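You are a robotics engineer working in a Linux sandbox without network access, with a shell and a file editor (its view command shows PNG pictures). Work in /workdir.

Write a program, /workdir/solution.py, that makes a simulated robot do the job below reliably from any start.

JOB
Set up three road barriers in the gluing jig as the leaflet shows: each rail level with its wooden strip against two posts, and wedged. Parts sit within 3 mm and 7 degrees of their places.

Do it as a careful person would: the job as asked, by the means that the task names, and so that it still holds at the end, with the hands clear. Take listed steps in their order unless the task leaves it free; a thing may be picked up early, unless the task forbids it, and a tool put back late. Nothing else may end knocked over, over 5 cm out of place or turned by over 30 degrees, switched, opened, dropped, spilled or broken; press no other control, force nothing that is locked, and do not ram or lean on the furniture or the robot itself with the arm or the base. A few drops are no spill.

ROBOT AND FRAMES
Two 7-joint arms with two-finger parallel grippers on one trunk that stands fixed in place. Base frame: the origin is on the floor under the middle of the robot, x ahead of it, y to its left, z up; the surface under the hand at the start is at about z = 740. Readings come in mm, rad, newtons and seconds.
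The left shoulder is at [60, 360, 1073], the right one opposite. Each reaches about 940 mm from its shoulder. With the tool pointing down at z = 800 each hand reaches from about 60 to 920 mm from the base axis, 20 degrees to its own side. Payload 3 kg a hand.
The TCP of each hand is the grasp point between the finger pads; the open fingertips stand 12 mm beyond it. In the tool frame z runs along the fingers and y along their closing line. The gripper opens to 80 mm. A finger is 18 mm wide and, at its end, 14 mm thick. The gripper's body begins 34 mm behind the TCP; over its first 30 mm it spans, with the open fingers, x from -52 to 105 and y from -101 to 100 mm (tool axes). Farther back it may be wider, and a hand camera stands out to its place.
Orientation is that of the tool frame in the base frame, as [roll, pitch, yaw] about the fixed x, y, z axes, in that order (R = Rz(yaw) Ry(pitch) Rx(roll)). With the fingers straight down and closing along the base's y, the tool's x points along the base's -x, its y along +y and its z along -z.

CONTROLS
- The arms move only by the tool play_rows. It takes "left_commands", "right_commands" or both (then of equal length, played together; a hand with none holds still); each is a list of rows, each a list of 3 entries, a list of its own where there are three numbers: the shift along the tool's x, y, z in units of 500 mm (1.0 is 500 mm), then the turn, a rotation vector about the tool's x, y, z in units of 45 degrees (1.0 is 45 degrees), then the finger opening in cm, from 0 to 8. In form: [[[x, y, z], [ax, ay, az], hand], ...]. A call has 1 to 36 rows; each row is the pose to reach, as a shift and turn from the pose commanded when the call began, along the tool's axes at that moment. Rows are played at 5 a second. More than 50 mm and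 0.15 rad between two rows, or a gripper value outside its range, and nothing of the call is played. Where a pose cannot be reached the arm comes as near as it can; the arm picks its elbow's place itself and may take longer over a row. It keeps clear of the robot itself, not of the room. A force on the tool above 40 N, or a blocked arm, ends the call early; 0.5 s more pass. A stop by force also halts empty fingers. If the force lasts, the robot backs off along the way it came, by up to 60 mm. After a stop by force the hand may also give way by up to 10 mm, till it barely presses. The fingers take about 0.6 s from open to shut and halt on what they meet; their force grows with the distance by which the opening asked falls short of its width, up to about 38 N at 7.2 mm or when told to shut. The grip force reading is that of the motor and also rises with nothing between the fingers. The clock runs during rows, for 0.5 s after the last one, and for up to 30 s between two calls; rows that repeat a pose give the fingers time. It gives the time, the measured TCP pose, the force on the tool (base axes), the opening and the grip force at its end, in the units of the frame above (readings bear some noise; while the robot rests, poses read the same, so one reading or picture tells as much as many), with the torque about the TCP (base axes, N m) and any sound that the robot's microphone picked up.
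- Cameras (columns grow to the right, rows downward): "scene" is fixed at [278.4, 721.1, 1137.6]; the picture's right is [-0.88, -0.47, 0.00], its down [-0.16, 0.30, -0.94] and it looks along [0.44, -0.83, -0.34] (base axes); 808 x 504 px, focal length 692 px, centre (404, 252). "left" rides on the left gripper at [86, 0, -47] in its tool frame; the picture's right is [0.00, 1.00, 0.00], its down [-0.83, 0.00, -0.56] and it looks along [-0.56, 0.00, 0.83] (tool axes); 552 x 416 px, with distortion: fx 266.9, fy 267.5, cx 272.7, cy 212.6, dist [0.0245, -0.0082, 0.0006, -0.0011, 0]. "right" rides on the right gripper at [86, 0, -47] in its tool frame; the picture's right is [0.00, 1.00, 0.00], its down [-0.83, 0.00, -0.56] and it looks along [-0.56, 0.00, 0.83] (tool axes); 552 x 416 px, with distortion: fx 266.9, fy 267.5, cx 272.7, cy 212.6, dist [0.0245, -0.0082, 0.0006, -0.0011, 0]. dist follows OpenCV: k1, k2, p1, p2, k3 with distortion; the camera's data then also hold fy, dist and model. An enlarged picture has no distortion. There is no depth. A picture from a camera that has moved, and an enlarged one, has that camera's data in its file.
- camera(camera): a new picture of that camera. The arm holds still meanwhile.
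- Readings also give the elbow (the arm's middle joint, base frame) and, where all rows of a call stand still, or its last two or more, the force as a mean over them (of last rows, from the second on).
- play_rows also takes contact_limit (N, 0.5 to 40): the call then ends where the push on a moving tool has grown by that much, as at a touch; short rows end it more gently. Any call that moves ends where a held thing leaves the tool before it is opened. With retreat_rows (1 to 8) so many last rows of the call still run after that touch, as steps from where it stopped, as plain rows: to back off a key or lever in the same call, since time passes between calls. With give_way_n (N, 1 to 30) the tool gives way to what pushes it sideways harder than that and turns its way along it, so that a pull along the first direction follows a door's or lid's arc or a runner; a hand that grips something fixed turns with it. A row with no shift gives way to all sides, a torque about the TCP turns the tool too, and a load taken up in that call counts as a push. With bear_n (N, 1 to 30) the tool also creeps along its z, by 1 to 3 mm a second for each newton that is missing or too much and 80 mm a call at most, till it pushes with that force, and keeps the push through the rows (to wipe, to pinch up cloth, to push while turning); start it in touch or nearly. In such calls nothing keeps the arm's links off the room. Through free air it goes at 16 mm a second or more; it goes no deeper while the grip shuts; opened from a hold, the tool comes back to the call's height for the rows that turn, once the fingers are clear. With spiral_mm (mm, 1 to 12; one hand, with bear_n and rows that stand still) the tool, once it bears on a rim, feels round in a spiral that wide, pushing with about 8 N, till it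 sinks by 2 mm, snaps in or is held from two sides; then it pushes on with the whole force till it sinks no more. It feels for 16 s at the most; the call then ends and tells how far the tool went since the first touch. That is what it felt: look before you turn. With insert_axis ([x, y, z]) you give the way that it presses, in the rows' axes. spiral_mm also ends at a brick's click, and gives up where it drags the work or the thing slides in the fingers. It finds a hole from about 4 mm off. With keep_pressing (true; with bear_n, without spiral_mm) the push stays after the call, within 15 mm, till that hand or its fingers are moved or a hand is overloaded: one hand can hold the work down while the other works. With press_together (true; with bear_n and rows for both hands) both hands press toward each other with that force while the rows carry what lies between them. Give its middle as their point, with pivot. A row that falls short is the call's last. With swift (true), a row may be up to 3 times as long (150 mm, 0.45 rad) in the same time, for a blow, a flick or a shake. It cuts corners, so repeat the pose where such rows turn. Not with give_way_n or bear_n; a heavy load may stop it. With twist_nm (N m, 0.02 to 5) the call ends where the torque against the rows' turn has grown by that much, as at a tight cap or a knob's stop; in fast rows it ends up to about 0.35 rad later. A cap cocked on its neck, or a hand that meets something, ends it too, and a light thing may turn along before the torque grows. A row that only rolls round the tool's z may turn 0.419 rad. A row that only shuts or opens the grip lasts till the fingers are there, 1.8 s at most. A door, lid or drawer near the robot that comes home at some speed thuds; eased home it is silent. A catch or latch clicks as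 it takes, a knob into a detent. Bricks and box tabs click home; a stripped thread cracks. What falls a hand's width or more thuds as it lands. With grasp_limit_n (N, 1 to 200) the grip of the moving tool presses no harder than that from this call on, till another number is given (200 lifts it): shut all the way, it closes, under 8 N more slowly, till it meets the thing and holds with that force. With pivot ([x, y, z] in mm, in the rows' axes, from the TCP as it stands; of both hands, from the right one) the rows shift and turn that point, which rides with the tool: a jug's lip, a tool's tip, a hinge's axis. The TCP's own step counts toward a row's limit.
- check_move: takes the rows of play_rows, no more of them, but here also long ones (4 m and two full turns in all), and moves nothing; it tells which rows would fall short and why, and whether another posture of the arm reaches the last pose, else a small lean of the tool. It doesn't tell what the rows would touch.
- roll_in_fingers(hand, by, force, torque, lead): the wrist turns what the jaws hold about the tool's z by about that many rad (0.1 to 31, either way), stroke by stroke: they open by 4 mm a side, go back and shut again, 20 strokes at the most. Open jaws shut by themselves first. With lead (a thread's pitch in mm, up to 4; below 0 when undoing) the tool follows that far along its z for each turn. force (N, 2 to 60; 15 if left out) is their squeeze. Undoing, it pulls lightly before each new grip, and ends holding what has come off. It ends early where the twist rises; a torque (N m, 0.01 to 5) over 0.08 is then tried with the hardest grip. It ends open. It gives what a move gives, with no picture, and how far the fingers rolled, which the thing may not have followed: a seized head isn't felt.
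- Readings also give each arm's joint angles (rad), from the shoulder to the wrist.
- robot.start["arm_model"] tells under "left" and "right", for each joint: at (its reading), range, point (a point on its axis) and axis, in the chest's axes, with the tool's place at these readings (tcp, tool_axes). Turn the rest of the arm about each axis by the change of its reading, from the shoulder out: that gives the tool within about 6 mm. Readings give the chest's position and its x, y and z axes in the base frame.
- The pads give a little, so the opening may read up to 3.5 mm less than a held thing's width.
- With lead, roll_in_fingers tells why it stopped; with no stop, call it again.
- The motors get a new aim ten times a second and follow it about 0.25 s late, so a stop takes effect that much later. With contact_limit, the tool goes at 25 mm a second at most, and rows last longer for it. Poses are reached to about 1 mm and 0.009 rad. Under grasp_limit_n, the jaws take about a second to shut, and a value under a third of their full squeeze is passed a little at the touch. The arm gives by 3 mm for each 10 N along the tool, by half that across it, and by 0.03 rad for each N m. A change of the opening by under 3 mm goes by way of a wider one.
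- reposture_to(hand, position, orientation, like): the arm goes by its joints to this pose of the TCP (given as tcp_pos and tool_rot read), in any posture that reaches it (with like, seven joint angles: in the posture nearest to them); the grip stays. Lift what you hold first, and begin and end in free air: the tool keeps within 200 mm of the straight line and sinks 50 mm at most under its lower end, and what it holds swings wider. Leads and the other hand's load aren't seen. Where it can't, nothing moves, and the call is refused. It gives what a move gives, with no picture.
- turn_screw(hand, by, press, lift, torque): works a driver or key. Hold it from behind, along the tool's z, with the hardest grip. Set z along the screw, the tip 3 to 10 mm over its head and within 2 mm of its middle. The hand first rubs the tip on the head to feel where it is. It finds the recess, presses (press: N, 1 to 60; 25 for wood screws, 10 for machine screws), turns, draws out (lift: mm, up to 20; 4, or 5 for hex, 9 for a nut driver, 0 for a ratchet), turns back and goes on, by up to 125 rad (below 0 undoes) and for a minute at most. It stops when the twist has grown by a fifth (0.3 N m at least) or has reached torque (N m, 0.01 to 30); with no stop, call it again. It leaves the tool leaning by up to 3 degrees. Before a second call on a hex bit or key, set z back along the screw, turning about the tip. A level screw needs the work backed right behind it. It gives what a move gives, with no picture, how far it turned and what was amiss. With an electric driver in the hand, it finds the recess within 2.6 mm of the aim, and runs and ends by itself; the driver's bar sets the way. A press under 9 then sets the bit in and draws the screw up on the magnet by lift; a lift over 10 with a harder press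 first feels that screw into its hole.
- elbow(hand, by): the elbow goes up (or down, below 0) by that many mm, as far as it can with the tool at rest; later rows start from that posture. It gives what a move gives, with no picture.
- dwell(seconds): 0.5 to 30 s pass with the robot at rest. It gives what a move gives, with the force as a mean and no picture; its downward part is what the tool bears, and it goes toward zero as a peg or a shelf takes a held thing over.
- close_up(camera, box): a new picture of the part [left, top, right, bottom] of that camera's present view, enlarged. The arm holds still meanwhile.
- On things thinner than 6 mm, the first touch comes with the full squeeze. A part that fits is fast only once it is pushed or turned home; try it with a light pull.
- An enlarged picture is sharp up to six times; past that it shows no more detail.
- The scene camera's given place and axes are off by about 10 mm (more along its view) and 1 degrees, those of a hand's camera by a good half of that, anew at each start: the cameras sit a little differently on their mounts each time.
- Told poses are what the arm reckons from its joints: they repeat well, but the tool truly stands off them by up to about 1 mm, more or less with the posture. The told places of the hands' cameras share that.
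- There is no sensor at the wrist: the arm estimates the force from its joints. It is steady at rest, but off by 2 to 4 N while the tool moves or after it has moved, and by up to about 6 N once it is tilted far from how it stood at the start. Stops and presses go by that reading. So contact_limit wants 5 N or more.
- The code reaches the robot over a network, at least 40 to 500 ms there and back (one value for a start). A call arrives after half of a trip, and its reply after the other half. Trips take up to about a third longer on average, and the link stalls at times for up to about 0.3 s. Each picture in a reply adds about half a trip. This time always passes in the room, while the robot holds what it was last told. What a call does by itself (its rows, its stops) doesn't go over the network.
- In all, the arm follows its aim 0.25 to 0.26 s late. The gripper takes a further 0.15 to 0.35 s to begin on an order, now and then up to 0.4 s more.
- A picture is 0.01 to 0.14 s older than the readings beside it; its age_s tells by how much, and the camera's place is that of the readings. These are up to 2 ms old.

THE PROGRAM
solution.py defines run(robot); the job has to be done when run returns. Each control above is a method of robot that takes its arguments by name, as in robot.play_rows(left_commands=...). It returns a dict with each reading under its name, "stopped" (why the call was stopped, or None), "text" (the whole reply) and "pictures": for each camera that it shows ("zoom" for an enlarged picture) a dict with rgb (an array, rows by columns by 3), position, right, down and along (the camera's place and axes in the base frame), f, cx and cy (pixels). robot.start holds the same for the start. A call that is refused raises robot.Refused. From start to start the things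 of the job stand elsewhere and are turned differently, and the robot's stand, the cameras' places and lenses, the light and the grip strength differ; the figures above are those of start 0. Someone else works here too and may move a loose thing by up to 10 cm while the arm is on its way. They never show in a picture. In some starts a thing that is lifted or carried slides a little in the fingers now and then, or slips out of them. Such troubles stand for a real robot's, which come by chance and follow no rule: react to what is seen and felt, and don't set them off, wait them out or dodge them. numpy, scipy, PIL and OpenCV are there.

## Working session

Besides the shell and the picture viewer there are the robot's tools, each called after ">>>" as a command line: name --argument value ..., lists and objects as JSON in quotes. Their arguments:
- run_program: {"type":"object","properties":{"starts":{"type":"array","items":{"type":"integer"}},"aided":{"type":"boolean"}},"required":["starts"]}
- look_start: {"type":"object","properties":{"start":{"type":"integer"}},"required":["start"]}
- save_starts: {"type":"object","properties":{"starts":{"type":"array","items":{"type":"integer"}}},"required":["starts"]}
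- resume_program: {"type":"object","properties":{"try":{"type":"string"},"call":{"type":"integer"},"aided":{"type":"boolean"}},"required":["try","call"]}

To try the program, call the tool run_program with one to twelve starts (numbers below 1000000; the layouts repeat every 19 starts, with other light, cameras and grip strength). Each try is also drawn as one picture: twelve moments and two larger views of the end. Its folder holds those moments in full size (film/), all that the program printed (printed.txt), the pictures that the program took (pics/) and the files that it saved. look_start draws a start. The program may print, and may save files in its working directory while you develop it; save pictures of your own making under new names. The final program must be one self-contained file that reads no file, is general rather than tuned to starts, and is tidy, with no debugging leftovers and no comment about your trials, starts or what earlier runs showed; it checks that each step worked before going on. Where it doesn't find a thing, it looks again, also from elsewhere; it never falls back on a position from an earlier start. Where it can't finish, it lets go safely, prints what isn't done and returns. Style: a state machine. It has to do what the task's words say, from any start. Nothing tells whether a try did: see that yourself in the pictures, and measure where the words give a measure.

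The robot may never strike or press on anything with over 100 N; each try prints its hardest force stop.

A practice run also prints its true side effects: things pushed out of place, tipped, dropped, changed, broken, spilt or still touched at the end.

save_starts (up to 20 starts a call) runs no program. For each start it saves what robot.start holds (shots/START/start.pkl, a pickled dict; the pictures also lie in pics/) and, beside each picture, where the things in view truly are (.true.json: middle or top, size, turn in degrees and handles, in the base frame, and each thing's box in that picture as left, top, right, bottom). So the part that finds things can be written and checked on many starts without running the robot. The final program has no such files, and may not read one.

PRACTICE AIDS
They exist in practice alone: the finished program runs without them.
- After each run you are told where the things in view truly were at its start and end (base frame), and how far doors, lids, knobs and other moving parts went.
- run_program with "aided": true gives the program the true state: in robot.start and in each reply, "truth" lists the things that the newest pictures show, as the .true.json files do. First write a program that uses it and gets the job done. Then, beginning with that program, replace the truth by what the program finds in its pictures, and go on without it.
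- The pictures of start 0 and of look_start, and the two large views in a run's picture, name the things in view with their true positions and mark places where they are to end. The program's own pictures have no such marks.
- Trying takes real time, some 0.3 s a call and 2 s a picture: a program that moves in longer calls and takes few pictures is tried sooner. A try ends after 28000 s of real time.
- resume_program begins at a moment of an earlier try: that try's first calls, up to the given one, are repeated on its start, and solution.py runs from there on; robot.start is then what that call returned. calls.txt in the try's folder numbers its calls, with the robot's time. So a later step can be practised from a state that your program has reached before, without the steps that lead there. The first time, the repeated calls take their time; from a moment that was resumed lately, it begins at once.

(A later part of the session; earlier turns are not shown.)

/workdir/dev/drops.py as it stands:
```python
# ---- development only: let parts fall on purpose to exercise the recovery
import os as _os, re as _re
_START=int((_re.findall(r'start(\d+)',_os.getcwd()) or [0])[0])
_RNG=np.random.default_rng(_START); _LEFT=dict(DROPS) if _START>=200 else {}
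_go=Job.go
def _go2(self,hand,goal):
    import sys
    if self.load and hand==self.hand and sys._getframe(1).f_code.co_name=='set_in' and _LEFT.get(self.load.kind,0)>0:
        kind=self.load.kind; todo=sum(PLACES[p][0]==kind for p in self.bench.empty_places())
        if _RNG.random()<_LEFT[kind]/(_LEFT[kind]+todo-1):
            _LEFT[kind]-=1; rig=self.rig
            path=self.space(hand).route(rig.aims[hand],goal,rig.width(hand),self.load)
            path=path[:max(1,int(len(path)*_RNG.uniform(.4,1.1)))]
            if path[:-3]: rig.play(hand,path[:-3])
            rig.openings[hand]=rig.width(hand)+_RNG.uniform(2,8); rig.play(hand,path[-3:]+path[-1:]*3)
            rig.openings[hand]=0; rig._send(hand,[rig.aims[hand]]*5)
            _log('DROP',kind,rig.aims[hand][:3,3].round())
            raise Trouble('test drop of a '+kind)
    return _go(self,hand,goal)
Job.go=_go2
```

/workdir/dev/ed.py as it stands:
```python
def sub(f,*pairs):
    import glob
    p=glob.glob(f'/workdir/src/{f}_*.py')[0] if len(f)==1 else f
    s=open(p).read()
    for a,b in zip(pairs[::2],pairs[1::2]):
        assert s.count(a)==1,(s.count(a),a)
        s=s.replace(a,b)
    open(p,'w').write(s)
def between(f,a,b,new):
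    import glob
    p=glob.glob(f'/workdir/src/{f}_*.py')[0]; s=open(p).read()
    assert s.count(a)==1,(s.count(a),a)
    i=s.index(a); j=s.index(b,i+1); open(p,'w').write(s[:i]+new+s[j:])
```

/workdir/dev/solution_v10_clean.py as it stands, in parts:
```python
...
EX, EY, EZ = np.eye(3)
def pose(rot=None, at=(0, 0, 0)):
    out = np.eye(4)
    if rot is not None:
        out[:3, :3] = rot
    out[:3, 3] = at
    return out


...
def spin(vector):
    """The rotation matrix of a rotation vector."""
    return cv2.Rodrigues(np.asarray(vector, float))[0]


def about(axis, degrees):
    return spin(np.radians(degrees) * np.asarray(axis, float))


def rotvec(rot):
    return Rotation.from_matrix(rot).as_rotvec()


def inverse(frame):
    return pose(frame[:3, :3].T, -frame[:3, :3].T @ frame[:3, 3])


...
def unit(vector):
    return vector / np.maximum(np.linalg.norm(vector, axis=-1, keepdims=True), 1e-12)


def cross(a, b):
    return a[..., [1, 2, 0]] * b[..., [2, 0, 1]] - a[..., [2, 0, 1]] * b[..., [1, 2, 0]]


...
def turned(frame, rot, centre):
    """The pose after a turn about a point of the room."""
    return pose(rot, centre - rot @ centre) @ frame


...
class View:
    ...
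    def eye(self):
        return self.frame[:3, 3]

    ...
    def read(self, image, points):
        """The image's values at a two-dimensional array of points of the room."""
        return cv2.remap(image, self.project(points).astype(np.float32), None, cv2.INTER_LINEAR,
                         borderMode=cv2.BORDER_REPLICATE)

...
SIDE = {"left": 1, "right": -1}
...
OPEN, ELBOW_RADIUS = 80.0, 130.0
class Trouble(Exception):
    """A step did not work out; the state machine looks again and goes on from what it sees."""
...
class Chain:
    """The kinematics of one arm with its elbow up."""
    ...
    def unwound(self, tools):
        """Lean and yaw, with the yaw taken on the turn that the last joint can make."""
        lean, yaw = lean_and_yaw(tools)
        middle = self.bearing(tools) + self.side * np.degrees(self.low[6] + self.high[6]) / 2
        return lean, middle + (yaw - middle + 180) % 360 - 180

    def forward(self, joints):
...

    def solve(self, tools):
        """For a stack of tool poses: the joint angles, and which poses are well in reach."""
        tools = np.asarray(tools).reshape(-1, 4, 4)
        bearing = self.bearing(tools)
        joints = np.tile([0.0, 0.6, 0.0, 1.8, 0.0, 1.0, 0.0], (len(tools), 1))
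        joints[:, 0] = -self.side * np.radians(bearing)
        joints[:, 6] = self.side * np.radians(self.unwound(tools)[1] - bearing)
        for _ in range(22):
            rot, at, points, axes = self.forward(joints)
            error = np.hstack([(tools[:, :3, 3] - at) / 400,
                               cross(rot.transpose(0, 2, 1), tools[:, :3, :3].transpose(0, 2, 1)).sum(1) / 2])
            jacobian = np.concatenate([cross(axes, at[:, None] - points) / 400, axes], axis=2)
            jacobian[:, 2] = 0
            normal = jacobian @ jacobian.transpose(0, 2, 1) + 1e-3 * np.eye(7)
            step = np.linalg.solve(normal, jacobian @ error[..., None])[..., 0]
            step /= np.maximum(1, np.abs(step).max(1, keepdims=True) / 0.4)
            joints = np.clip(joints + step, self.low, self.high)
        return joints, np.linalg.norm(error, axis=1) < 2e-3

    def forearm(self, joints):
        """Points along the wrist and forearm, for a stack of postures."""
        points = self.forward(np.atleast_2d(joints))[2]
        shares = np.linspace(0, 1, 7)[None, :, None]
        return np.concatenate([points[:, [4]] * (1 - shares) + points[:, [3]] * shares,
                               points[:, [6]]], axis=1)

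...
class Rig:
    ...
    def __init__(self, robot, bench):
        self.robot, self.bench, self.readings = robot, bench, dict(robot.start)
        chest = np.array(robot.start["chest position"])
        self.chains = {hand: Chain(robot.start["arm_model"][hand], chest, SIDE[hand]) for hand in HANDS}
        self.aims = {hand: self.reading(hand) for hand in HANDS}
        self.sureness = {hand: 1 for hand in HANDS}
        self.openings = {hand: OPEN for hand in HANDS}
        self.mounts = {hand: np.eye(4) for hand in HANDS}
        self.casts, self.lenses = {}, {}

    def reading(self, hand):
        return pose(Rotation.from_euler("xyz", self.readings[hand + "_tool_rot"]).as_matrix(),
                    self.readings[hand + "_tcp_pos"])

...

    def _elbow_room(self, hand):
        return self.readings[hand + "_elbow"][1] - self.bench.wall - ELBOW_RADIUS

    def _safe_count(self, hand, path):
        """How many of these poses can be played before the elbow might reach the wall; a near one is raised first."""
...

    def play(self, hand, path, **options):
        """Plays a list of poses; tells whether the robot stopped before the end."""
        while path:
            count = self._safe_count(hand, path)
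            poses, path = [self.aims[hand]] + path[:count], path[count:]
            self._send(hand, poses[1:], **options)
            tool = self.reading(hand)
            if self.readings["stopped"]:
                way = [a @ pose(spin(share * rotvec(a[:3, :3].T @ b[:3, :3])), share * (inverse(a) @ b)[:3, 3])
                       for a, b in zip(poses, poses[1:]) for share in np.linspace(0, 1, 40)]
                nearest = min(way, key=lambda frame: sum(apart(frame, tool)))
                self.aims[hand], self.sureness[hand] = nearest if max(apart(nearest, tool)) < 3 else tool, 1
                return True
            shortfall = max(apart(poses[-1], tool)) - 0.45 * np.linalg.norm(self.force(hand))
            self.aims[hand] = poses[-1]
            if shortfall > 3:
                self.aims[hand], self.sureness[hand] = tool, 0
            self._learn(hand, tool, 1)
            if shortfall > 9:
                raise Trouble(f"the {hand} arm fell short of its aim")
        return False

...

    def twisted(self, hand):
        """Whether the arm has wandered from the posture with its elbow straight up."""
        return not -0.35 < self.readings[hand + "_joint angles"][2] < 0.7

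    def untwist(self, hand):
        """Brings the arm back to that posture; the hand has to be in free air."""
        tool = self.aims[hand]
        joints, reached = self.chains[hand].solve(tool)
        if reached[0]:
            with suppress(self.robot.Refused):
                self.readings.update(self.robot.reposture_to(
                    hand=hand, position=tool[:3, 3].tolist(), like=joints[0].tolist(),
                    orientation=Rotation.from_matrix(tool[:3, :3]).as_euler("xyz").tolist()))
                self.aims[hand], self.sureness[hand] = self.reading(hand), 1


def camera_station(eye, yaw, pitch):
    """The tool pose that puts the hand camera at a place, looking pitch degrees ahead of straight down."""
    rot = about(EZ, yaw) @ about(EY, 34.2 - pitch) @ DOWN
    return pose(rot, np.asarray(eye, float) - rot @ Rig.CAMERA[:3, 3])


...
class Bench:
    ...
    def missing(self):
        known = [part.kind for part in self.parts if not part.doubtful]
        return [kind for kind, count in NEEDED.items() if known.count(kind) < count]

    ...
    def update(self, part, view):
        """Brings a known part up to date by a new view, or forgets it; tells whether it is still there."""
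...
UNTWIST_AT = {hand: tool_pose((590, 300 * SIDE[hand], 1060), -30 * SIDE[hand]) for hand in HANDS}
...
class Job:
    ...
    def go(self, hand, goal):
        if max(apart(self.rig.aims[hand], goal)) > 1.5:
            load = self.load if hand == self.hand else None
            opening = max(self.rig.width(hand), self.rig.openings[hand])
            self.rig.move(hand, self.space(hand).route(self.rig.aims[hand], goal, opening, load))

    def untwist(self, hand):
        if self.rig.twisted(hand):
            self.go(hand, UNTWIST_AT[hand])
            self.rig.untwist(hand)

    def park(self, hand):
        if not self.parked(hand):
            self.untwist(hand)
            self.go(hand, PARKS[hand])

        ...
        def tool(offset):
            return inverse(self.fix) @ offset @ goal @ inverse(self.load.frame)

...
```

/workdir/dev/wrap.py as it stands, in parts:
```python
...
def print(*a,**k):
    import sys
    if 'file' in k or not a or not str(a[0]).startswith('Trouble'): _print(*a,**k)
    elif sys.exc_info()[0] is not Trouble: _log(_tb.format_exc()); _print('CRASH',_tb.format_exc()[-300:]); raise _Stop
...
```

```bash
cd /workdir && export OMP_NUM_THREADS=1 && cat > /tmp/k.py <<'E'
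import pickle,sys,glob,os,numpy as np
def load(d):
    f=open(d+'/rec.pkl','rb'); start=pickle.load(f); start.pop('pictures',None); calls=[]
    try:
        while 1:
            n,k,o=pickle.load(f); o.pop('pictures',None); o.pop('truth',None); calls.append((n,k,o))
    except Exception: pass
    return start,calls
A={}
for p in sorted(glob.glob('runs/*/rec.pkl')):
    d=os.path.dirname(p)
    try: A[d]=load(d)
    except Exception as e: print(d,e)
pickle.dump(A,open('/tmp/joints.pkl','wb'))
E
python3 /tmp/k.py; cat > /tmp/k2.py <<'E'
import pickle,numpy as np,re
np.set_printoptions(precision=2,suppress=True,linewidth=220)
A=pickle.load(open('/tmp/joints.pkl','rb'))
for d,(s,c) in A.items():
    try: wall=float(re.findall(r'wall (-\d+)',open(d+'/printed.txt').read())[-1])
    except Exception: wall=np.nan
    for hand in ('right','left'):
        Q=[(i+1,n,np.array(o[hand+'_joint angles']),np.array(o[hand+'_elbow']),np.array(o[hand+'_tcp_pos']),o['stopped']) for i,(n,k,o) in enumerate(c) if hand+'_elbow' in o and (hand+'_commands' in k or k.get('hand')==hand)]
        for a,b in zip(Q,Q[1:]):
            if abs(b[2][2])>1.0 and abs(a[2][2])<=1.0 or (hand=='right' and b[3][1]<-480 and a[3][1]>=-480):
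                print(d[5:],hand,b[0],b[1],'wall',wall,a[2][:3],a[4].round(),'->',b[2][:3],b[4].round(),'elbow',b[3].round(),(b[5] or '')[:60])
E
python3 /tmp/k2.py | tail -70
```

```text
025_start42 left 458 play_rows wall -688.0 [ 1.17  0.59 -0.51] [540. -38. 854.] -> [ 1.15 -0.05 -1.02] [ 591.  300. 1060.] elbow [ 135.  364. 1391.] 
025_start44 right 360 play_rows wall -688.0 [-0.61 -0.72  0.45] [ 405. -390. 1038.] -> [-0.87  0.04  1.16] [ 557. -207.  997.] elbow [ 147. -345. 1388.] 
025_start44 right 363 play_rows wall -688.0 [-0.32  0.59  0.88] [ 641. -105.  974.] -> [-0.83  0.13  1.06] [ 603. -252. 1038.] elbow [ 168. -371. 1381.] 
025_start51 right 637 play_rows wall -587.0 [0.2  0.54 0.64] [461. 116. 872.] -> [-0.42  0.71  1.1 ] [449.  48. 882.] elbow [ 303. -388. 1289.] 
025_start55 right 311 play_rows wall -784.0 [-0.62 -0.72  0.47] [ 405. -388. 1038.] -> [-1.35 -0.61  2.  ] [483. -52. 873.] elbow [  87. -140. 1313.] 
025_start55 right 714 play_rows wall -784.0 [-0.39  0.76  0.99] [539.  11. 884.] -> [-0.48  0.88  1.06] [537.   8. 887.] elbow [ 332. -421. 1243.] 
025_start55 right 720 play_rows wall -784.0 [-0.47  0.95  0.99] [548.  -9. 848.] -> [-0.51  0.89  1.04] [548.  -9. 883.] elbow [ 332. -429. 1240.] 
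025_start55 right 834 play_rows wall -784.0 [ 1.36  0.52 -0.76] [528.  18. 869.] -> [ 2.03  1.35 -1.42] [522.  20. 875.] elbow [  -5.  -45. 1130.] 
025_start55 left 381 play_rows wall -784.0 [ 0.48 -1.07 -0.92] [ 364.  514. 1057.] -> [ 1.13 -0.05 -1.  ] [ 591.  300. 1060.] elbow [ 135.  365. 1391.] 
025_start55 left 508 play_rows wall -784.0 [ 0.59 -0.2  -0.09] [431. 150. 939.] -> [ 0.81 -0.48 -1.08] [ 521.  514. 1080.] elbow [  35.  492. 1371.] 
025_start55 left 551 play_rows wall -784.0 [ 0.07 -0.32  0.33] [ 520.  133. 1080.] -> [-1.03 -0.6   1.73] [433. 106. 916.] elbow [  32.  156. 1326.] 
025_start55 left 653 play_rows wall -784.0 [ 0.43  1.05 -0.03] [853.  29. 886.] -> [-0.52  0.63  1.09] [470.  -9. 886.] elbow [ 284.  403. 1307.] 
025_start55 left 665 play_rows wall -784.0 [-0.46  0.68  0.98] [470.   6. 849.] -> [-1.62  0.17  1.78] [ 589.  301. 1060.] elbow [ 139.  402. 1387.] 
025_start55 left 779 play_rows wall -784.0 [0.87 0.34 0.1 ] [413. -38. 852.] -> [-0.55  0.82  1.17] [445. -33. 887.] elbow [ 316.  428. 1264.] 
025_start55 left 787 play_rows wall -784.0 [-0.42  1.03  0.98] [444. -33. 788.] -> [-0.49  0.98  1.01] [456. -12. 807.] elbow [ 346.  432. 1213.] 
026_start31 right 386 play_rows wall -737.0 [-0.65 -0.74  0.5 ] [ 404. -387. 1038.] -> [-0.74  0.32  1.11] [ 588. -187.  984.] elbow [ 210. -396. 1361.] 
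026_start31 right 389 play_rows wall -737.0 [-0.48  0.51  0.96] [ 624. -148.  974.] -> [-1.03 -0.07  1.12] [ 590. -300. 1060.] elbow [ 130. -332. 1391.] 
026_start31 left 486 play_rows wall -737.0 [-0.    0.97  0.85] [622. -64. 853.] -> [-1.03 -0.08  1.12] [ 590.  300. 1060.] elbow [ 129.  330. 1391.] 
026_start39 right 382 play_rows wall -687.0 [-0.58  0.42  0.85] [ 628. -214.  925.] -> [-0.94 -0.09  1.1 ] [ 547. -278.  966.] elbow [ 125. -324. 1391.] 
026_start39 right 389 play_rows wall -687.0 [-0.73 -0.77  0.57] [ 405. -388. 1038.] -> [-1.49 -0.26  1.74] [ 568. -207.  996.] elbow [ 133. -259. 1375.] 
026_start41 right 393 play_rows wall -687.0 [-0.59 -0.72  0.44] [ 404. -389. 1038.] -> [-0.82 -0.18  1.11] [ 524. -212.  999.] elbow [ 100. -294. 1390.] 
026_start41 right 397 play_rows wall -687.0 [-0.41  0.5   0.97] [ 599. -102.  973.] -> [-0.91  0.07  1.13] [ 592. -250. 1038.] elbow [ 155. -360. 1385.] 
026_start41 right 561 play_rows wall -687.0 [ 0.77 -0.57 -0.55] [ 413. -290.  994.] -> [ 0.72 -0.66 -0.59] [ 411. -315. 1005.] elbow [ -14. -487. 1365.] 
026_start41 left 566 play_rows wall -687.0 [ 0.49 -1.1  -0.92] [ 363.  514. 1057.] -> [ 1.17 -0.07 -1.04] [ 589.  299. 1060.] elbow [ 134.  369. 1391.] 
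026_start47 right 215 play_rows wall -738.0 [-0.42 -0.68  0.28] [ 405. -389. 1037.] -> [-0.47 -0.04  1.07] [478. -83. 945.] elbow [ 115. -307. 1390.] 
026_start47 left 221 play_rows wall -738.0 [-0.79 -0.67  0.22] [ 362.  514. 1056.] -> [-0.9   0.2   1.07] [549. 281. 962.] elbow [ 180.  394. 1375.] 
026_start47 left 387 play_rows wall -738.0 [-0.38 -0.46  0.89] [ 519.  124. 1080.] -> [-0.74 -0.67  1.56] [431.  97. 932.] elbow [ -27.  167. 1322.] 
026_start47 left 440 play_rows wall -738.0 [-0.29 -0.4   0.76] [ 521.  126. 1079.] -> [-0.77 -0.69  1.51] [430.  98. 930.] elbow [ -26.  163. 1319.] 
026_start50 left 337 play_rows wall nan [ 0.48 -1.08 -0.92] [ 363.  514. 1057.] -> [ 1.15 -0.05 -1.02] [ 591.  300. 1060.] elbow [ 135.  365. 1391.] 
026_start52 right 210 play_rows wall -736.0 [-0.45 -0.69  0.31] [ 404. -388. 1037.] -> [-0.38 -0.21  1.01] [ 448. -109.  949.] elbow [  64. -286. 1391.] 
026_start52 right 238 play_rows wall -736.0 [-0.5   0.7   0.83] [ 652. -190.  858.] -> [-0.91 -0.06  1.01] [ 590. -299. 1060.] elbow [ 131. -337. 1391.] 
026_start52 left 397 play_rows wall -736.0 [-0.12 -0.34  0.57] [ 520.  124. 1079.] -> [-0.81 -0.77  1.43] [430.  97. 930.] elbow [ -27.  150. 1307.] 
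026_start52 left 449 play_rows wall -736.0 [-0.13 -0.35  0.58] [ 520.  123. 1081.] -> [-0.79 -0.77  1.43] [427.  96. 929.] elbow [ -30.  151. 1308.] 
026_start55 right 311 play_rows wall -786.0 [-0.58 -0.72  0.44] [ 404. -388. 1036.] -> [-1.37 -0.56  2.02] [482. -53. 874.] elbow [  93. -150. 1321.] 
026_start55 left 481 play_rows wall -786.0 [ 0.58 -0.2  -0.09] [432. 150. 939.] -> [ 0.8  -0.48 -1.08] [ 521.  514. 1079.] elbow [  34.  490. 1371.] 
026_start55 left 521 play_rows wall -786.0 [ 0.11 -0.33  0.27] [ 521.  146. 1080.] -> [-1.02 -0.61  1.61] [443. 119. 926.] elbow [  33.  160. 1330.] 
026_start56 right 232 play_rows wall nan [ 0.52  0.75 -0.02] [692.   1. 869.] -> [ 1.6   0.7  -1.02] [554.  14. 881.] elbow [ 122. -122. 1287.] 
026_start70 right 637 play_rows wall -596.0 [-0.28  0.49  0.97] [446.  30. 884.] -> [-0.38  0.51  1.02] [444.  13. 887.] elbow [ 264. -366. 1328.] 
026_start74 right 328 play_rows wall -786.0 [-0.5  -0.69  0.35] [ 404. -390. 1036.] -> [-1.43 -0.39  2.06] [478. -76. 886.] elbow [ 110. -195. 1351.] 
026_start74 left 492 play_rows wall -786.0 [ 1.25  0.79 -0.76] [648. -99. 943.] -> [ 1.48 -0.13 -1.33] [ 590.  300. 1060.] elbow [ 138.  388. 1389.] 
026_start74 left 512 play_rows wall -786.0 [ 0.06 -0.32  0.33] [ 521.  133. 1080.] -> [-1.   -0.69  1.62] [439. 105. 923.] elbow [  18.  144. 1314.] 
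029_start112 right 390 play_rows wall -788.0 [-0.28  0.59  0.65] [ 704. -206.  974.] -> [-0.62  0.85  0.64] [ 757. -442.  859.] elbow [ 318. -483. 1231.] 
029_start112 right 415 play_rows wall -788.0 [-0.18  1.1   0.66] [ 814. -205.  853.] -> [-0.98  0.16  1.07] [ 587. -308.  957.] elbow [ 169. -393. 1379.] 
029_start112 right 423 play_rows wall -788.0 [-0.79 -0.79  0.62] [ 406. -389. 1039.] -> [-2.14 -0.75  2.15] [ 704. -207.  974.] elbow [ 253. -188. 1273.] 
029_start112 right 465 play_rows wall -788.0 [-0.06 -0.37  0.49] [ 520. -150. 1079.] -> [-0.77 -0.72  1.48] [428. -99. 929.] elbow [ -27. -160. 1316.] 
029_start112 left 381 play_rows wall -788.0 [ 0.49 -1.1  -0.93] [ 363.  514. 1057.] -> [ 1.19 -0.06 -1.06] [ 590.  300. 1060.] elbow [ 135.  367. 1391.] 
029_start209 right 275 play_rows wall -736.0 [-0.15  1.21  0.72] [815. -70. 852.] -> [-1.52  0.28  1.71] [ 590. -300. 1059.] elbow [ 146. -433. 1380.] 
029_start209 right 460 play_rows wall -736.0 [-0.61  0.51  0.3 ] [ 610. -530.  820.] -> [-0.56  0.66  0.23] [ 610. -529.  752.] elbow [ 289. -481. 1273.] 
029_start209 right 645 play_rows wall -736.0 [ 0.79 -0.53 -0.73] [ 520. -336. 1081.] -> [ 0.54 -0.83 -0.69] [ 405. -389. 1038.] elbow [ -76. -503. 1333.] 
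029_start209 right 690 play_rows wall -736.0 [ 0.8  -0.53 -0.74] [ 520. -337. 1080.] -> [ 0.54 -0.83 -0.69] [ 405. -389. 1038.] elbow [ -76. -502. 1334.] 
029_start209 left 528 play_rows wall -736.0 [-0.09 -0.35  0.55] [ 509.  164. 1059.] -> [-0.74 -0.87  1.63] [442. 164. 927.] elbow [ -64.  134. 1273.] 
029_start209 left 601 play_rows wall -736.0 [ 0.66 -0.2  -0.16] [431. 150. 939.] -> [ 0.86 -0.54 -1.12] [ 521.  514. 1080.] elbow [  31.  508. 1363.] 
029_start209 left 829 play_rows wall -736.0 [ 1.92  1.12 -0.85] [495.  19. 836.] -> [ 1.85  0.65 -1.73] [ 575.  252. 1023.] elbow [  88.  163. 1332.] 
029_start214 right 735 play_rows wall -588.0 [-0.46 -0.36  0.98] [468. -97. 995.] -> [-0.61 -0.29  1.24] [428. -97. 930.] elbow [  53. -260. 1384.] 
029_start214 right 995 play_rows wall -588.0 [0.55 0.37 0.24] [491.   5. 854.] -> [ 1.93  0.78 -1.06] [491.  16. 886.] elbow [  40. -100. 1269.] 
029_start215 right 505 play_rows wall -698.0 [0.24 0.39 0.46] [398.  28. 833.] -> [-2.01  0.91  2.28] [ 403. -236. 1036.] elbow [  24. -583. 1309.] stopped in row 19 (right hand): the arm was blocked; the com
029_start216 right 464 play_rows wall -687.0 [-0.56 -0.71  0.42] [ 405. -390. 1037.] -> [-0.78 -0.05  1.12] [ 534. -192.  994.] elbow [ 126. -321. 1390.] 
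029_start216 right 467 play_rows wall -687.0 [-0.43  0.47  0.98] [ 590. -104.  974.] -> [-0.89  0.06  1.11] [ 590. -252. 1038.] elbow [ 153. -358. 1386.] 
029_start216 right 655 play_rows wall -687.0 [-0.41 -0.27  0.89] [ 431. -157.  931.] -> [-0.4  -0.13  1.  ] [ 437. -107.  923.] elbow [  89. -297. 1392.] 
029_start216 left 397 play_rows wall -687.0 [0.19 0.79 0.6 ] [457.  11. 857.] -> [-0.81  0.99  1.25] [444.  28. 874.] elbow [ 310.  507. 1223.] 
029_start216 left 703 play_rows wall -687.0 [-0.44 -0.48  0.97] [ 520.  124. 1079.] -> [-0.76 -0.64  1.63] [428.  97. 927.] elbow [ -24.  167. 1323.] 
029_start217 right 491 play_rows wall -687.0 [-0.57 -0.71  0.42] [ 405. -389. 1038.] -> [-0.78 -0.06  1.11] [ 534. -192.  994.] elbow [ 125. -321. 1391.] 
029_start217 right 494 play_rows wall -687.0 [-0.43  0.47  0.98] [ 590. -104.  974.] -> [-0.85  0.06  1.06] [ 591. -252. 1039.] elbow [ 153. -357. 1386.] 
029_start217 right 802 play_rows wall -687.0 [ 0.89 -0.58 -0.49] [ 415. -257. 1037.] -> [ 0.86 -0.66 -0.56] [ 414. -283. 1037.] elbow [   2. -493. 1365.] 
029_start217 left 676 play_rows wall -687.0 [ 0.82 -0.21 -0.32] [431. 150. 939.] -> [ 0.91 -0.61 -1.15] [ 518.  514. 1082.] elbow [  25.  527. 1351.] 
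029_start223 right 216 play_rows wall -735.0 [-0.6  -0.72  0.45] [ 404. -389. 1037.] -> [-0.74 -0.27  1.42] [453. -85. 940.] elbow [  63. -252. 1381.] 
029_start223 right 511 play_rows wall -735.0 [-0.54 -0.7   0.39] [ 406. -389. 1037.] -> [-0.67  0.11  1.01] [ 557. -196.  986.] elbow [ 166. -355. 1382.] 
029_start223 right 719 play_rows wall -735.0 [ 1.61  0.61 -0.97] [517.  18. 873.] -> [ 2.31  1.19 -1.38] [433.  20. 877.] elbow [ -81.  -84. 1176.] 
029_start223 left 486 play_rows wall -735.0 [-0.1  -0.35  0.55] [ 520.  126. 1080.] -> [-0.82 -0.78  1.43] [431.  99. 931.] elbow [ -26.  147. 1305.] 
029_start223 left 549 play_rows wall -735.0 [ 0.5  -0.2  -0.01] [431. 150. 939.] -> [ 0.73 -0.44 -1.02] [ 520.  515. 1080.] elbow [  36.  475. 1378.] 
```

```bash
cd /workdir && export OMP_NUM_THREADS=1 && cat dev/lib.py | head -20; cat > /tmp/k3.py <<'E'
exec(open('/workdir/dev/lib.py').read())
np.set_printoptions(precision=2,suppress=True,linewidth=220)
A=pickle.load(open('/tmp/joints.pkl','rb'))
def rd(o,h): return pose(Rotation.from_euler('xyz',o[h+'_tool_rot']).as_matrix(),o[h+'_tcp_pos'])
def moves(d,hand):
    s,c=A[d]; ch=Chain(s['arm_model'][hand],np.array(s['chest position']),SIDE[hand]); last=s
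    for i,(n,k,o) in enumerate(c):
        if n=='play_rows' and hand+'_commands' in k:
            rows=[pose(spin(np.radians(np.array(r[1])*45)),np.array(r[0])*500) for r in k[hand+'_commands']]
            yield i+1,ch,np.array(last[hand+'_joint angles']),rows,np.array(o[hand+'_joint angles']),np.array(o[hand+'_elbow']),o['stopped']
        if hand+'_joint angles' in o: last=o
def sim(ch,q,rows,W=np.ones(7),sub=2):
    rot,at,_,_=ch.forward(q[None]); T0=pose(rot[0],at[0]); q=q.copy(); out=[]
    for r in rows:
        T=T0@r
        for _ in range(4):
            rot,at,points,axes=ch.forward(q[None])
            e=np.r_[(T[:3,3]-at[0])/1000,rotvec(T[:3,:3]@rot[0].T)]
            J=np.concatenate([cross(axes[0],at[0]-points[0])/1000,axes[0]],1).T*W
            q=q+W*(J.T@np.linalg.solve(J@J.T+1e-5*np.eye(6),e))
        out.append(q)
    return np.array(out)
if __name__=='__main__':
  for i,ch,q0,rows,q1,el,st in moves('runs/029_start215','right'):
    if len(rows)>8:
        Q=sim(ch,q0,rows); P=ch.forward(Q)[2]
        print(i,len(rows),q0[:3],'->',q1[:3],'sim',Q[-1,:3],'elbow',el.round(),'sim',P[-1,3].round())
E
python3 /tmp/k3.py
```

```text
import sys,glob,pickle,time,os
exec(compile(''.join(open(f).read() for f in sorted(glob.glob(os.environ.get('SRC','/workdir/src')+'/*.py'))),'/workdir/dev/all.py','exec'))
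open('/workdir/dev/all.py','w').write(''.join(open(f).read() for f in sorted(glob.glob(os.environ.get('SRC','/workdir/src')+'/*.py'))))
np.set_printoptions(suppress=True,precision=2,linewidth=200)
_dense={}
def draw(v,things,txt='',col=(0,255,255)):
    im=v.rgb.copy()
    for t in things:
        if id(t.shape) not in _dense: _dense[id(t.shape)]=Shape([(s.corners,s.material) for s in t.shape.solids],.3 if t.shape.radius<120 else 1.5,30)
        sh=_dense[id(t.shape)]
        p=sh.points[~sh.hides(sh.points,carry(inverse(t.frame),v.eye))]
        uv=v.project(carry(t.frame,p)); uv=uv[v.covers(uv,1)].round().astype(int)
        im[uv[:,1],uv[:,0]]=col
    cv2.putText(im,txt,(3,14),0,.5,(255,255,0))
    return im
def show(ims,cols=3,scale=1,out='/tmp/m.png'):
    ims=[cv2.resize(i if i.ndim==3 else np.dstack([i]*3),(int(552*scale),int(416*scale)),interpolation=cv2.INTER_AREA) for i in ims]
    while len(ims)%cols: ims.append(ims[0]*0)
    cv2.imwrite(out,np.vstack([np.hstack(ims[i:i+cols]) for i in range(0,len(ims),cols)])[...,::-1])
KINDS={'large barrier post':'post','large barrier rail':'rail','red wedge':'wedge','finished sample barrier':'sample','gluing jig':'jig','post board':'post board','rail board':'rail board','barrier leaflet':'leaflet'}
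175 11 [0.73 0.75 0.25] -> [0.75 0.87 0.23] sim [0.75 0.87 0.22] elbow [ 262. -146. 1215.] sim [ 262. -146. 1214.]
180 14 [0.72 0.7  0.26] -> [0.23 0.75 0.23] sim [0.23 0.75 0.22] elbow [ 323. -281. 1249.] sim [ 323. -280. 1249.]
196 9 [0.17 0.86 0.18] -> [-0.03  0.11  0.2 ] sim [-0.02  0.11  0.2 ] elbow [ 175. -347. 1379.] sim [ 175. -347. 1378.]
374 11 [0.43 0.94 0.28] -> [0.45 1.06 0.26] sim [0.45 1.06 0.26] elbow [ 334. -204. 1158.] sim [ 334. -204. 1159.]
379 9 [0.44 0.89 0.28] -> [0.59 0.47 0.28] sim [0.59 0.47 0.27] elbow [ 226. -222. 1318.] sim [ 226. -221. 1318.]
382 10 [0.59 0.47 0.28] -> [0.62 0.65 0.23] sim [0.62 0.65 0.23] elbow [ 256. -197. 1277.] sim [ 256. -196. 1276.]
391 12 [0.6  0.54 0.26] -> [ 0.29 -0.3   0.14] sim [ 0.28 -0.29  0.16] elbow [  43. -353. 1399.] sim [  43. -351. 1399.]
444 9 [0.31 0.41 0.13] -> [ 0.07  0.39 -0.04] sim [ 0.08  0.39 -0.04] elbow [ 257. -348. 1333.] sim [ 256. -348. 1334.]
485 10 [0.31 0.27 0.13] -> [ 0.64  1.03 -0.04] sim [ 0.63  1.03 -0.04] elbow [ 314. -176. 1166.] sim [ 314. -177. 1166.]
488 11 [ 0.64  1.03 -0.04] -> [ 0.64  1.21 -0.06] sim [ 0.64  1.21 -0.06] elbow [ 323. -170. 1108.] sim [ 324. -170. 1108.]
493 16 [ 0.64  1.02 -0.06] -> [0.39 0.31 0.35] sim [0.4  0.31 0.33] elbow [ 206. -269. 1351.] sim [ 207. -268. 1350.]
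496 9 [0.39 0.31 0.35] -> [0.58 0.53 0.14] sim [0.59 0.53 0.14] elbow [ 247. -224. 1304.] sim [ 245. -222. 1304.]
505 19 [0.24 0.39 0.46] -> [-2.01  0.91  2.28] sim [-2.09  0.98  2.26] elbow [  24. -583. 1309.] sim [  -2. -594. 1292.]
```

```bash
cd /workdir && export OMP_NUM_THREADS=1 && cat > /tmp/k4.py <<'E'
__name__='x'
exec(open('/tmp/k3.py').read())
E=[];mid=[]
for d in A:
  if d[5:8] not in ('026','029'): continue
  for i,ch,q0,rows,q1,el,st in moves(d,'right'):
    if len(rows)>1 and not st and np.linalg.norm(rows[-1][:3,3])>30:
        Q=sim(ch,q0,rows); P=ch.forward(Q)[2][:,3]
        e=P[-1,1]-el[1]; E.append(e)
        if abs(e)>12: print(d,i,len(rows),q0,'->',q1,'sim',Q[-1],'elbow',el.round(),'sim',P[-1].round())
        if P[:,1].min()<-490 and P[:,1].min()<P[-1,1]-10: print('  MID',d,i,P[:,1].min().round(),P[-1,1].round())
E=np.abs(E); print(len(E),np.percentile(E,[50,90,99,100]))
E
python3 /tmp/k4.py | cut -c1-260 | tail -30
```

```text
runs/026_start39 389 9 [-0.73 -0.76  0.57  2.77  0.62  1.07 -1.47] -> [-1.49 -0.26  1.74  2.2   0.33  0.94 -0.65] sim [-1.54 -0.2   1.8   2.2   0.26  0.92 -0.6 ] elbow [ 133. -259. 1375.] sim [ 138. -276. 1379.]
runs/026_start56 245 20 [ 2.2   1.33 -1.29  2.42 -0.66 -0.22 -0.93] -> [ 2.35  0.18 -2.13  2.36  0.17  0.72 -0.85] sim [ 2.55  0.15 -2.33  2.37  0.11  0.7  -0.81] elbow [ 100. -301. 1392.] sim [ 101. -316. 1394.]
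runs/026_start74 337 19 [-1.51 -0.67  2.19  2.06  0.76  0.81  0.74] -> [-2.32 -0.71  2.43  1.8   0.61  0.86 -1.75] sim [-2.42 -0.66  2.55  1.81  0.48  0.82 -1.69] elbow [ 273. -212. 1271.] sim [ 277. -232. 1281.]
runs/026_start74 356 9 [ 0.03 -0.03  0.09  2.14  0.01  1.03 -0.41] -> [ 0.05 -0.68 -0.2   2.81  0.02  0.9  -0.99] sim [-0.02 -0.66 -0.13  2.8   0.08  0.91 -1.04] elbow [ -74. -384. 1370.] sim [ -71. -369. 1372.]
runs/029_start112 477 11 [-1.02 -0.77  1.77  2.62 -0.53 -0.19  0.01] -> [-2.4  -0.66  2.57  1.69  0.43  0.85 -1.57] sim [-2.83 -0.57  3.07  1.71  0.03  0.8  -1.33] elbow [ 273. -225. 1280.] sim [ 291. -291. 1294.]
runs/029_start112 481 10 [-2.42 -0.77  2.5   1.52  0.51  1.01 -1.62] -> [-2.35 -1.01  2.4   1.48  0.76  0.96 -1.73] sim [-2.47 -0.93  2.57  1.5   0.58  0.88 -1.66] elbow [ 311. -186. 1189.] sim [ 318. -211. 1206.]
runs/029_start209 275 19 [-0.15  1.21  0.72  1.07 -0.01  0.87  1.69] -> [-1.52  0.28  1.71  2.13 -0.32  1.08 -0.18] sim [-1.56  0.23  1.73  2.13 -0.26  1.06 -0.22] elbow [ 146. -433. 1380.] sim [ 143. -418. 1384.]
runs/029_start209 514 11 [ 0.21 -0.03 -0.1   2.13 -0.    1.04 -0.41] -> [-0.2   0.51 -0.03  1.95  0.03  0.68 -1.66] sim [-0.1   0.51 -0.13  1.95  0.1   0.69 -1.7 ] elbow [ 280. -408. 1309.] sim [ 283. -394. 1309.]
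  MID runs/029_start209 656 -494.0 -483.0
  MID runs/029_start209 710 -494.0 -482.0
runs/029_start214 736 4 [-0.61 -0.29  1.24  2.64 -1.78  0.21  0.85] -> [-0.66  0.08  1.41  2.56 -1.72  0.57  0.71] sim [-0.76  0.22  1.53  2.56 -1.77  0.7   0.68] elbow [ 140. -319. 1387.] sim [ 168. -350. 1381.]
runs/029_start215 507 2 [-2.44  0.69  2.7   2.81 -0.16  0.79 -0.52] -> [-2.32  0.56  2.55  2.65 -0.23  0.84 -0.42] sim [-2.43  0.52  2.66  2.66 -0.13  0.83 -0.49] elbow [  20. -471. 1378.] sim [  13. -450. 1384.]
runs/029_start216 654 9 [ 0.1  -0.38  0.22  2.67 -0.67  0.21 -0.54] -> [-0.41 -0.27  0.89  2.71 -2.04  0.19  0.95] sim [-0.53 -0.31  1.02  2.69 -2.07  0.15  1.02] elbow [  55. -288. 1392.] sim [  48. -271. 1387.]
runs/029_start216 666 4 [-0.4   0.11  1.    2.57 -1.94  0.52  0.8 ] -> [-0.59  0.35  1.06  2.38 -1.09  0.5  -0.21] sim [-0.52  0.31  0.99  2.39 -1.04  0.46 -0.24] elbow [ 222. -382. 1356.] sim [ 216. -370. 1360.]
runs/029_start216 672 5 [-1.02  0.33  1.35  2.17 -0.4   0.93 -0.43] -> [-1.58  0.21  1.74  2.13 -0.23  1.06 -0.24] sim [-1.61  0.17  1.76  2.13 -0.19  1.05 -0.27] elbow [ 141. -412. 1385.] sim [ 139. -400. 1387.]
runs/029_start223 731 20 [ 2.33  1.26 -1.28  2.49 -0.84 -0.16 -0.75] -> [ 2.4   0.2  -2.18  2.39  0.2   0.71 -0.87] sim [ 2.75  0.14 -2.53  2.39  0.07  0.7  -0.78] elbow [  92. -298. 1392.] sim [  98. -324. 1395.]
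2720 [ 0.59  2.57  8.3  65.87]
```

```bash
cd /workdir && export OMP_NUM_THREADS=1 && cp -r src dev/src_v11 && cat dev/ed.py && sed -n 1,110p src/a_geom.py && cat > /tmp/k5.py <<'E'
import pickle,numpy as np
np.set_printoptions(precision=2,suppress=True,linewidth=220)
A=pickle.load(open('/tmp/joints.pkl','rb'))
for d,(s,c) in A.items():
    for hand in ('left','right'):
        lo,hi=np.array(s['arm_model'][hand]['range']).T; hits=[]
        for i,(n,k,o) in enumerate(c):
            if hand+'_commands' in k:
                q=np.array(o[hand+'_joint angles']); m=np.minimum(q-lo,hi-q)
                if m.min()<0.06: hits.append((i+1,int(m.argmin())+1,round(float(m.min()),2)))
        if hits: print(d,hand,len(hits),hits[:5])
E
python3 /tmp/k5.py
```

```text
def sub(f,*pairs):
    import glob
    p=glob.glob(f'/workdir/src/{f}_*.py')[0] if len(f)==1 else f
    s=open(p).read()
    for a,b in zip(pairs[::2],pairs[1::2]):
        assert s.count(a)==1,(s.count(a),a)
        s=s.replace(a,b)
    open(p,'w').write(s)
def between(f,a,b,new):
    import glob
    p=glob.glob(f'/workdir/src/{f}_*.py')[0]; s=open(p).read()
    assert s.count(a)==1,(s.count(a),a)
    i=s.index(a); j=s.index(b,i+1); open(p,'w').write(s[:i]+new+s[j:])
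"""Sets up three road barriers in the gluing jig: six posts, three rails, three wedges.

Every part is found by fitting its solid model to the hand cameras' pictures, carried by a
grasp that is checked against a model of the bench, measured again in the fingers, set in
by touch and looked at once more before the state machine goes on.
Lengths are in mm; a pose is a 4 x 4 matrix.
"""
import itertools
from collections import namedtuple
from contextlib import suppress

import cv2
import numpy as np
from scipy.optimize import least_squares
from scipy.spatial import ConvexHull, cKDTree
from scipy.spatial.transform import Rotation

# ---------------------------------------------------------------- poses

EX, EY, EZ = np.eye(3)


def pose(rot=None, at=(0, 0, 0)):
    out = np.eye(4)
    if rot is not None:
        out[:3, :3] = rot
    out[:3, 3] = at
    return out


def shift(x=0.0, y=0.0, z=0.0):
    return pose(None, (x, y, z))


def spin(vector):
    """The rotation matrix of a rotation vector."""
    return cv2.Rodrigues(np.asarray(vector, float))[0]


def about(axis, degrees):
    return spin(np.radians(degrees) * np.asarray(axis, float))


def rotvec(rot):
    return Rotation.from_matrix(rot).as_rotvec()


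def inverse(frame):
    return pose(frame[:3, :3].T, -frame[:3, :3].T @ frame[:3, 3])


def carry(frame, points):
    return np.asarray(points, float) @ frame[:3, :3].T + frame[:3, 3]


def unit(vector):
    return vector / np.maximum(np.linalg.norm(vector, axis=-1, keepdims=True), 1e-12)


def cross(a, b):
    return a[..., [1, 2, 0]] * b[..., [2, 0, 1]] - a[..., [2, 0, 1]] * b[..., [1, 2, 0]]


def apart(a, b):
    """How far two poses lie apart, in mm and degrees."""
    cosine = (np.sum(a[:3, :3] * b[:3, :3]) - 1) / 2
    return np.linalg.norm(a[:3, 3] - b[:3, 3]), np.degrees(np.arccos(np.clip(cosine, -1, 1)))


def heading(vector):
    return np.degrees(np.arctan2(vector[1], vector[0]))


def turned(frame, rot, centre):
    """The pose after a turn about a point of the room."""
    return pose(rot, centre - rot @ centre) @ frame


# ---------------------------------------------------------------- solid models

def block(xs, ys, zs):
    return np.array(list(itertools.product(xs, ys, zs)), float)


def prism(profile, axis, ends):
    """A convex profile drawn out along an axis."""
    return np.array([np.insert(np.array(p, float), axis, end) for p in profile for end in ends])


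class Solid:
    """A convex piece of one material."""

    def __init__(self, corners, material):
        self.corners, self.material = corners, material
        planes = ConvexHull(corners).equations
        self.planes = planes[np.sort(np.unique(planes.round(4) + 0.0, axis=0, return_index=True)[1])]
        self.touching = np.abs(corners @ self.planes[:, :3].T + self.planes[:, 3]) < 1e-3

    def edges(self):
        shared = self.touching.astype(int) @ self.touching.T
        return list(zip(*np.nonzero(np.triu(shared, 1) >= 2)))

    def skin(self, step):
        """Points spread over all faces."""
        points = [self.corners]
        for i, j in self.edges():
            count = int(np.linalg.norm(self.corners[j] - self.corners[i]) / step) + 2
            points.append(np.linspace(self.corners[i], self.corners[j], count))
        for plane, on in zip(self.planes, self.touching.T):
            rim = self.corners[on]
runs/017_start2 left 6 [(507, 6, 0.0), (509, 6, 0.0), (510, 6, 0.0), (511, 6, 0.0), (512, 6, 0.0)]
runs/021_start17 left 1 [(552, 6, 0.0)]
runs/022_start36 left 1 [(499, 6, 0.0)]
runs/024_start21 left 6 [(508, 6, 0.01), (510, 6, 0.01), (511, 6, 0.01), (512, 6, 0.01), (513, 6, 0.01)]
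runs/025_start55 left 1 [(551, 6, 0.0)]
runs/026_start55 left 1 [(521, 6, 0.02)]
runs/026_start74 left 1 [(512, 6, 0.02)]
runs/029_start215 left 15 [(575, 6, -0.0), (576, 6, -0.0), (577, 6, 0.0), (578, 6, 0.0), (579, 7, -0.01)]
```

```bash
cd /workdir && export OMP_NUM_THREADS=1 && cat > /tmp/e.py <<'E'
exec(open('/workdir/dev/ed.py').read())
between('d','    def solve(self, tools):','    def forearm(self','''    def nearer(self, joints, tools, held=()):
        """The least step of the joints toward a stack of tool poses, with some joints held; and what was missing."""
        rot, at, points, axes = self.forward(joints)
        error = np.hstack([(tools[:, :3, 3] - at) / 400,
                           cross(rot.transpose(0, 2, 1), tools[:, :3, :3].transpose(0, 2, 1)).sum(1) / 2])
        jacobian = np.concatenate([cross(axes, at[:, None] - points) / 400, axes], axis=2)
        jacobian[:, list(held)] = 0
        normal = jacobian @ jacobian.transpose(0, 2, 1) + 1e-3 * np.eye(7)
        step = np.linalg.solve(normal, jacobian @ error[..., None])[..., 0]
        return step / np.maximum(1, np.abs(step).max(1, keepdims=True) / 0.4), np.linalg.norm(error, axis=1)

    def solve(self, tools):
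        """For a stack of tool poses: the joint angles, and which poses are well in reach."""
        tools = np.asarray(tools).reshape(-1, 4, 4)
        bearing = self.bearing(tools)
        joints = np.tile([0.0, 0.6, 0.0, 1.8, 0.0, 1.0, 0.0], (len(tools), 1))
        joints[:, 0] = -self.side * np.radians(bearing)
        joints[:, 6] = self.side * np.radians(self.unwound(tools)[1] - bearing)
        for _ in range(22):
            step, error = self.nearer(joints, tools, [2])
            joints = np.clip(joints + step, self.low, self.high)
        return joints, error < 2e-3

    def elbow_track(self, joints, steps):
        """Where the elbow will be as the tool makes these steps from a posture; the arm moves its joints least."""
        joints, postures = np.array([joints]), []
        rot, at = self.forward(joints)[:2]
        for step in steps:
            for _ in range(3):
                joints = joints + self.nearer(joints, pose(rot[0], at[0]) @ step[None])[0]
            postures.append(joints)
        return self.forward(np.vstack(postures))[2][:, 3]

''')
between('e','    def _elbow_room(self, hand):','    def play(self','''    def _clear_count(self, hand, path):
        """How many of these poses can be played before the elbow comes near the wall."""
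        steps = inverse(self.aims[hand]) @ np.array(path[:20])
        track = self.chains[hand].elbow_track(self.readings[hand + "_joint angles"], steps)
        return (np.minimum.accumulate(track[:, 1]) > self.bench.wall + ELBOW_RADIUS + 40).sum()

''')
sub('e','''            count = self._safe_count(hand, path)
''','''            count = self._clear_count(hand, path)
            if not count:
                with suppress(self.robot.Refused):
                    self.readings.update(self.robot.elbow(hand=hand, by=150))
                count = max(self._clear_count(hand, path), 1)
''',
'''        """Plays a list of poses; tells whether the robot stopped before the end."""''',
'''        """Plays a list of poses, raising an elbow that nears the wall; tells whether the robot stopped early."""''',
'''            if shortfall > 9:
''','''            if shortfall > 9:
                self.jammed.add(hand)
''',
'''        self.casts, self.lenses = {}, {}
''','''        self.casts, self.lenses, self.jammed = {}, {}, set()
''')
between('e','    def twisted(self, hand):','def camera_station','''    def twist(self, hand):
        """How far the upper arm has turned from the posture with the elbow straight up."""
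        return self.readings[hand + "_joint angles"][2]

    def swing_up(self, hand):
        """Raises the hand well above the bench from the shoulder, which asks nothing of the wrist."""
        shoulder, path = self.chains[hand].points[1], [self.aims[hand]]
        axis = unit(cross(path[0][:3, 3] - shoulder, EZ))
        while path[-1][2, 3] < self.bench.table + 290:
            path.append(turned(path[-1], about(axis, 1.5), shoulder))
        with suppress(Trouble):
            self.play(hand, path, contact_limit=15)
        if self.aims[hand][2, 3] < self.bench.table + 200:
            raise Trouble(f"the {hand} hand does not come up")

    def reposture(self, hand, tool, twist=0.0):
        """Goes by the joints, in free air, to a pose at which the upper arm stands upright with that twist."""
        joints = self.chains[hand].solve(tool)[0][0] + twist * np.array([-1, 0, 1, 0, 0, 0, 0])
        self.jammed.discard(hand)
        with suppress(self.robot.Refused):
            self.readings.update(self.robot.reposture_to(
                hand=hand, position=tool[:3, 3].tolist(), like=joints.tolist(),
                orientation=Rotation.from_matrix(tool[:3, :3]).as_euler("xyz").tolist()))
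            self.aims[hand], self.sureness[hand] = self.reading(hand), 1


''')
between('h','    def untwist(self, hand):','    def park(self','''    def untwist(self, hand):
        """Frees a wrist that has run into the end of its range, and turns back an upper arm that has wandered."""
        rig = self.rig
        if hand in rig.jammed:
            rig.swing_up(hand)
            rig.reposture(hand, UNTWIST_AT[hand], rig.twist(hand))
        if not -0.35 < rig.twist(hand) < 0.7:
            self.go(hand, UNTWIST_AT[hand])
            rig.reposture(hand, UNTWIST_AT[hand])

''')
E
python3 /tmp/e.py; grep -n "untwist\|_elbow_room\|_safe_count\|twisted" dev/wrap.py dev/drops.py src/*.py 2>/dev/null
```

```text
dev/wrap.py:61:_hook(Rig,'untwist',lambda s,r,h:'untwist %s q %s off %.1f %.1f'%(h,np.round(s.readings[h+'_joint angles'],1),*apart(s.aims[h],UNTWIST_AT[h])))
src/h_job.py:49:    def untwist(self, hand):
src/h_job.py:61:            self.untwist(hand)
src/h_job.py:67:        self.untwist(hand)
```

```bash
cd /workdir && export OMP_NUM_THREADS=1 && sed -i "61s/_hook(Rig,'untwist',lambda s,r,h:/_hook(Rig,'reposture',lambda s,r,h,*a:/" dev/wrap.py && cat > /tmp/k4.py <<'E'
__name__='x'
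exec(open('/tmp/k3.py').read())
E=[];t0=time.time()
for d in A:
  if d[5:8] not in ('029',): continue
  for i,ch,q0,rows,q1,el,st in moves(d,'right'):
    if len(rows)>1 and (not st or 'blocked' in st) and np.linalg.norm(rows[-1][:3,3])>30:
        P=ch.elbow_track(q0,np.array(rows))
        e=P[-1,1]-el[1]; E.append(e)
        if abs(e)>12 or st: print(d,i,len(rows),'elbow',el.round(),'sim',P[-1].round(), P[:,1].round() if st else '')
print((time.time()-t0)/len(E)); E=np.abs(E); print(len(E),np.percentile(E,[50,90,99,100])); print(ch.points)
E
python3 /tmp/k4.py | cut -c1-260 | tail -30; cat dev/build.sh dev/build_drops.sh
```

```text
runs/029_start112 477 11 elbow [ 273. -225. 1280.] sim [ 290. -291. 1294.] 
runs/029_start112 481 10 elbow [ 311. -186. 1189.] sim [ 318. -211. 1206.] 
runs/029_start209 275 19 elbow [ 146. -433. 1380.] sim [ 143. -419. 1383.] 
runs/029_start209 514 11 elbow [ 280. -408. 1309.] sim [ 283. -394. 1309.] 
runs/029_start215 505 19 elbow [  24. -583. 1309.] sim [  -1. -596. 1291.] [-298. -314. -326. -335. -346. -367. -388. -405. -432. -458. -482. -504. -524. -543. -559. -572. -583. -591. -596.]
runs/029_start215 507 2 elbow [  20. -471. 1378.] sim [  13. -450. 1384.] 
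runs/029_start223 731 20 elbow [  92. -298. 1392.] sim [  97. -323. 1395.] 
0.00817493337655644
1406 [ 0.64  2.67  9.74 65.48]
[[  60.1 -360.  1073.1]
 [  60.1 -360.  1073.1]
 [  61.9 -359.8 1389.1]
 [ 143.3 -346.6 1388.6]
 [ 517.9 -285.4 1287.7]
 [ 517.9 -285.4 1287.7]
 [ 604.8 -271.2 1180.7]]
#!/bin/bash
# dev/build.sh            -> clean solution.py ;  dev/build.sh dev [STOP_AT] -> with logging harness
cd /workdir
if [ "$1" = dev ]; then (cat src/*.py; echo; echo "STOP_AT='$2'"; cat dev/wrap.py) > solution.py; else cat src/*.py > solution.py; fi
python3 -m py_compile solution.py && rm -rf __pycache__
#!/bin/bash
cd /workdir; dev/build.sh dev; (echo "DROPS=dict(post=$1,rail=$2,wedge=$3)"; cat dev/drops.py) >> solution.py
sed -i "s/_G.t0>3000/_G.t0>${4:-3600} or s.troubles>18/" solution.py; python3 -m py_compile solution.py && rm -rf __pycache__
```

```bash
cd /workdir && grep -n "STOP_AT" dev/wrap.py | head -3; dev/build.sh dev find_fixtures
```

```text
43:        if n==STOP_AT: raise _Stop
```

>>> resume_program --try "029_start215" --call 574

```text
start 215: the program ran to its end; ended at 1078 s after 38 calls; force stops 0; side effects: none; picture: runs/030_start215/film.png
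truly, at the start (base frame, mm): gluing jig middle [690.0, -70.0, 763.0], turned -90.0 degrees; large barrier post middle [465.0, 201.0, 759.0], turned 78.0 degrees; large barrier post middle [535.0, 133.0, 759.0], turned -67.0 degrees; large barrier rail middle [501.0, -343.0, 743.0], turned 37.0 degrees; red wedge middle [612.0, 73.0, 766.0], turned 6.0 degrees; large barrier post middle [697.0, 340.0, 763.0], turned 130.0 degrees; large barrier post middle [690.0, 203.0, 767.0], turned -88.0 degrees; large barrier rail middle [646.0, -356.0, 764.0], turned -100.0 degrees; red wedge middle [674.0, 82.0, 766.0], turned -2.0 degrees; large barrier post middle [769.0, 330.0, 764.0], turned 68.0 degrees; large barrier post middle [788.0, 208.0, 767.0], turned 79.0 degrees; large barrier rail middle [690.0, -364.0, 764.0], turned -100.0 degrees; red wedge middle [714.0, 109.0, 774.0], turned 36.0 degrees; rail board middle [685.0, -363.0, 754.0], turned -100.0 degrees; finished sample barrier middle [762.0, -377.0, 767.0], turned -100.0 degrees; post board middle [690.0, 205.0, 755.0], turned -90.0 degrees
truly, at the end (base frame, mm): gluing jig middle [690.0, -70.0, 763.0], turned -90.0 degrees; large barrier post middle [766.0, -140.0, 776.0], turned 90.0 degrees; large barrier post middle [766.0, 0.0, 776.0], turned -90.0 degrees; large barrier rail middle [501.0, -343.0, 743.0], turned 37.0 degrees; red wedge middle [470.0, -69.0, 766.0], turned 30.0 degrees; large barrier post middle [702.0, 0.0, 776.0], turned 90.0 degrees; large barrier post middle [380.0, -38.0, 759.0], turned 90.0 degrees; large barrier rail middle [646.0, -356.0, 764.0], turned -100.0 degrees; red wedge middle [469.0, 110.0, 766.0], turned -30.0 degrees; large barrier post middle [825.0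, 0.0, 752.0], turned -61.0 degrees; large barrier post middle [702.0, -140.0, 776.0], turned 90.0 degrees; large barrier rail middle [690.0, -364.0, 764.0], turned -100.0 degrees; red wedge middle [500.0, 20.0, 766.0], turned 60.0 degrees; rail board middle [685.0, -363.0, 754.0], turned -100.0 degrees; finished sample barrier middle [762.0, -377.0, 767.0], turned -100.0 degrees; barrier leaflet middle [959.0, -61.0, 873.0], turned -88.0 degrees
real s 80 troubles 1 wall -560
```

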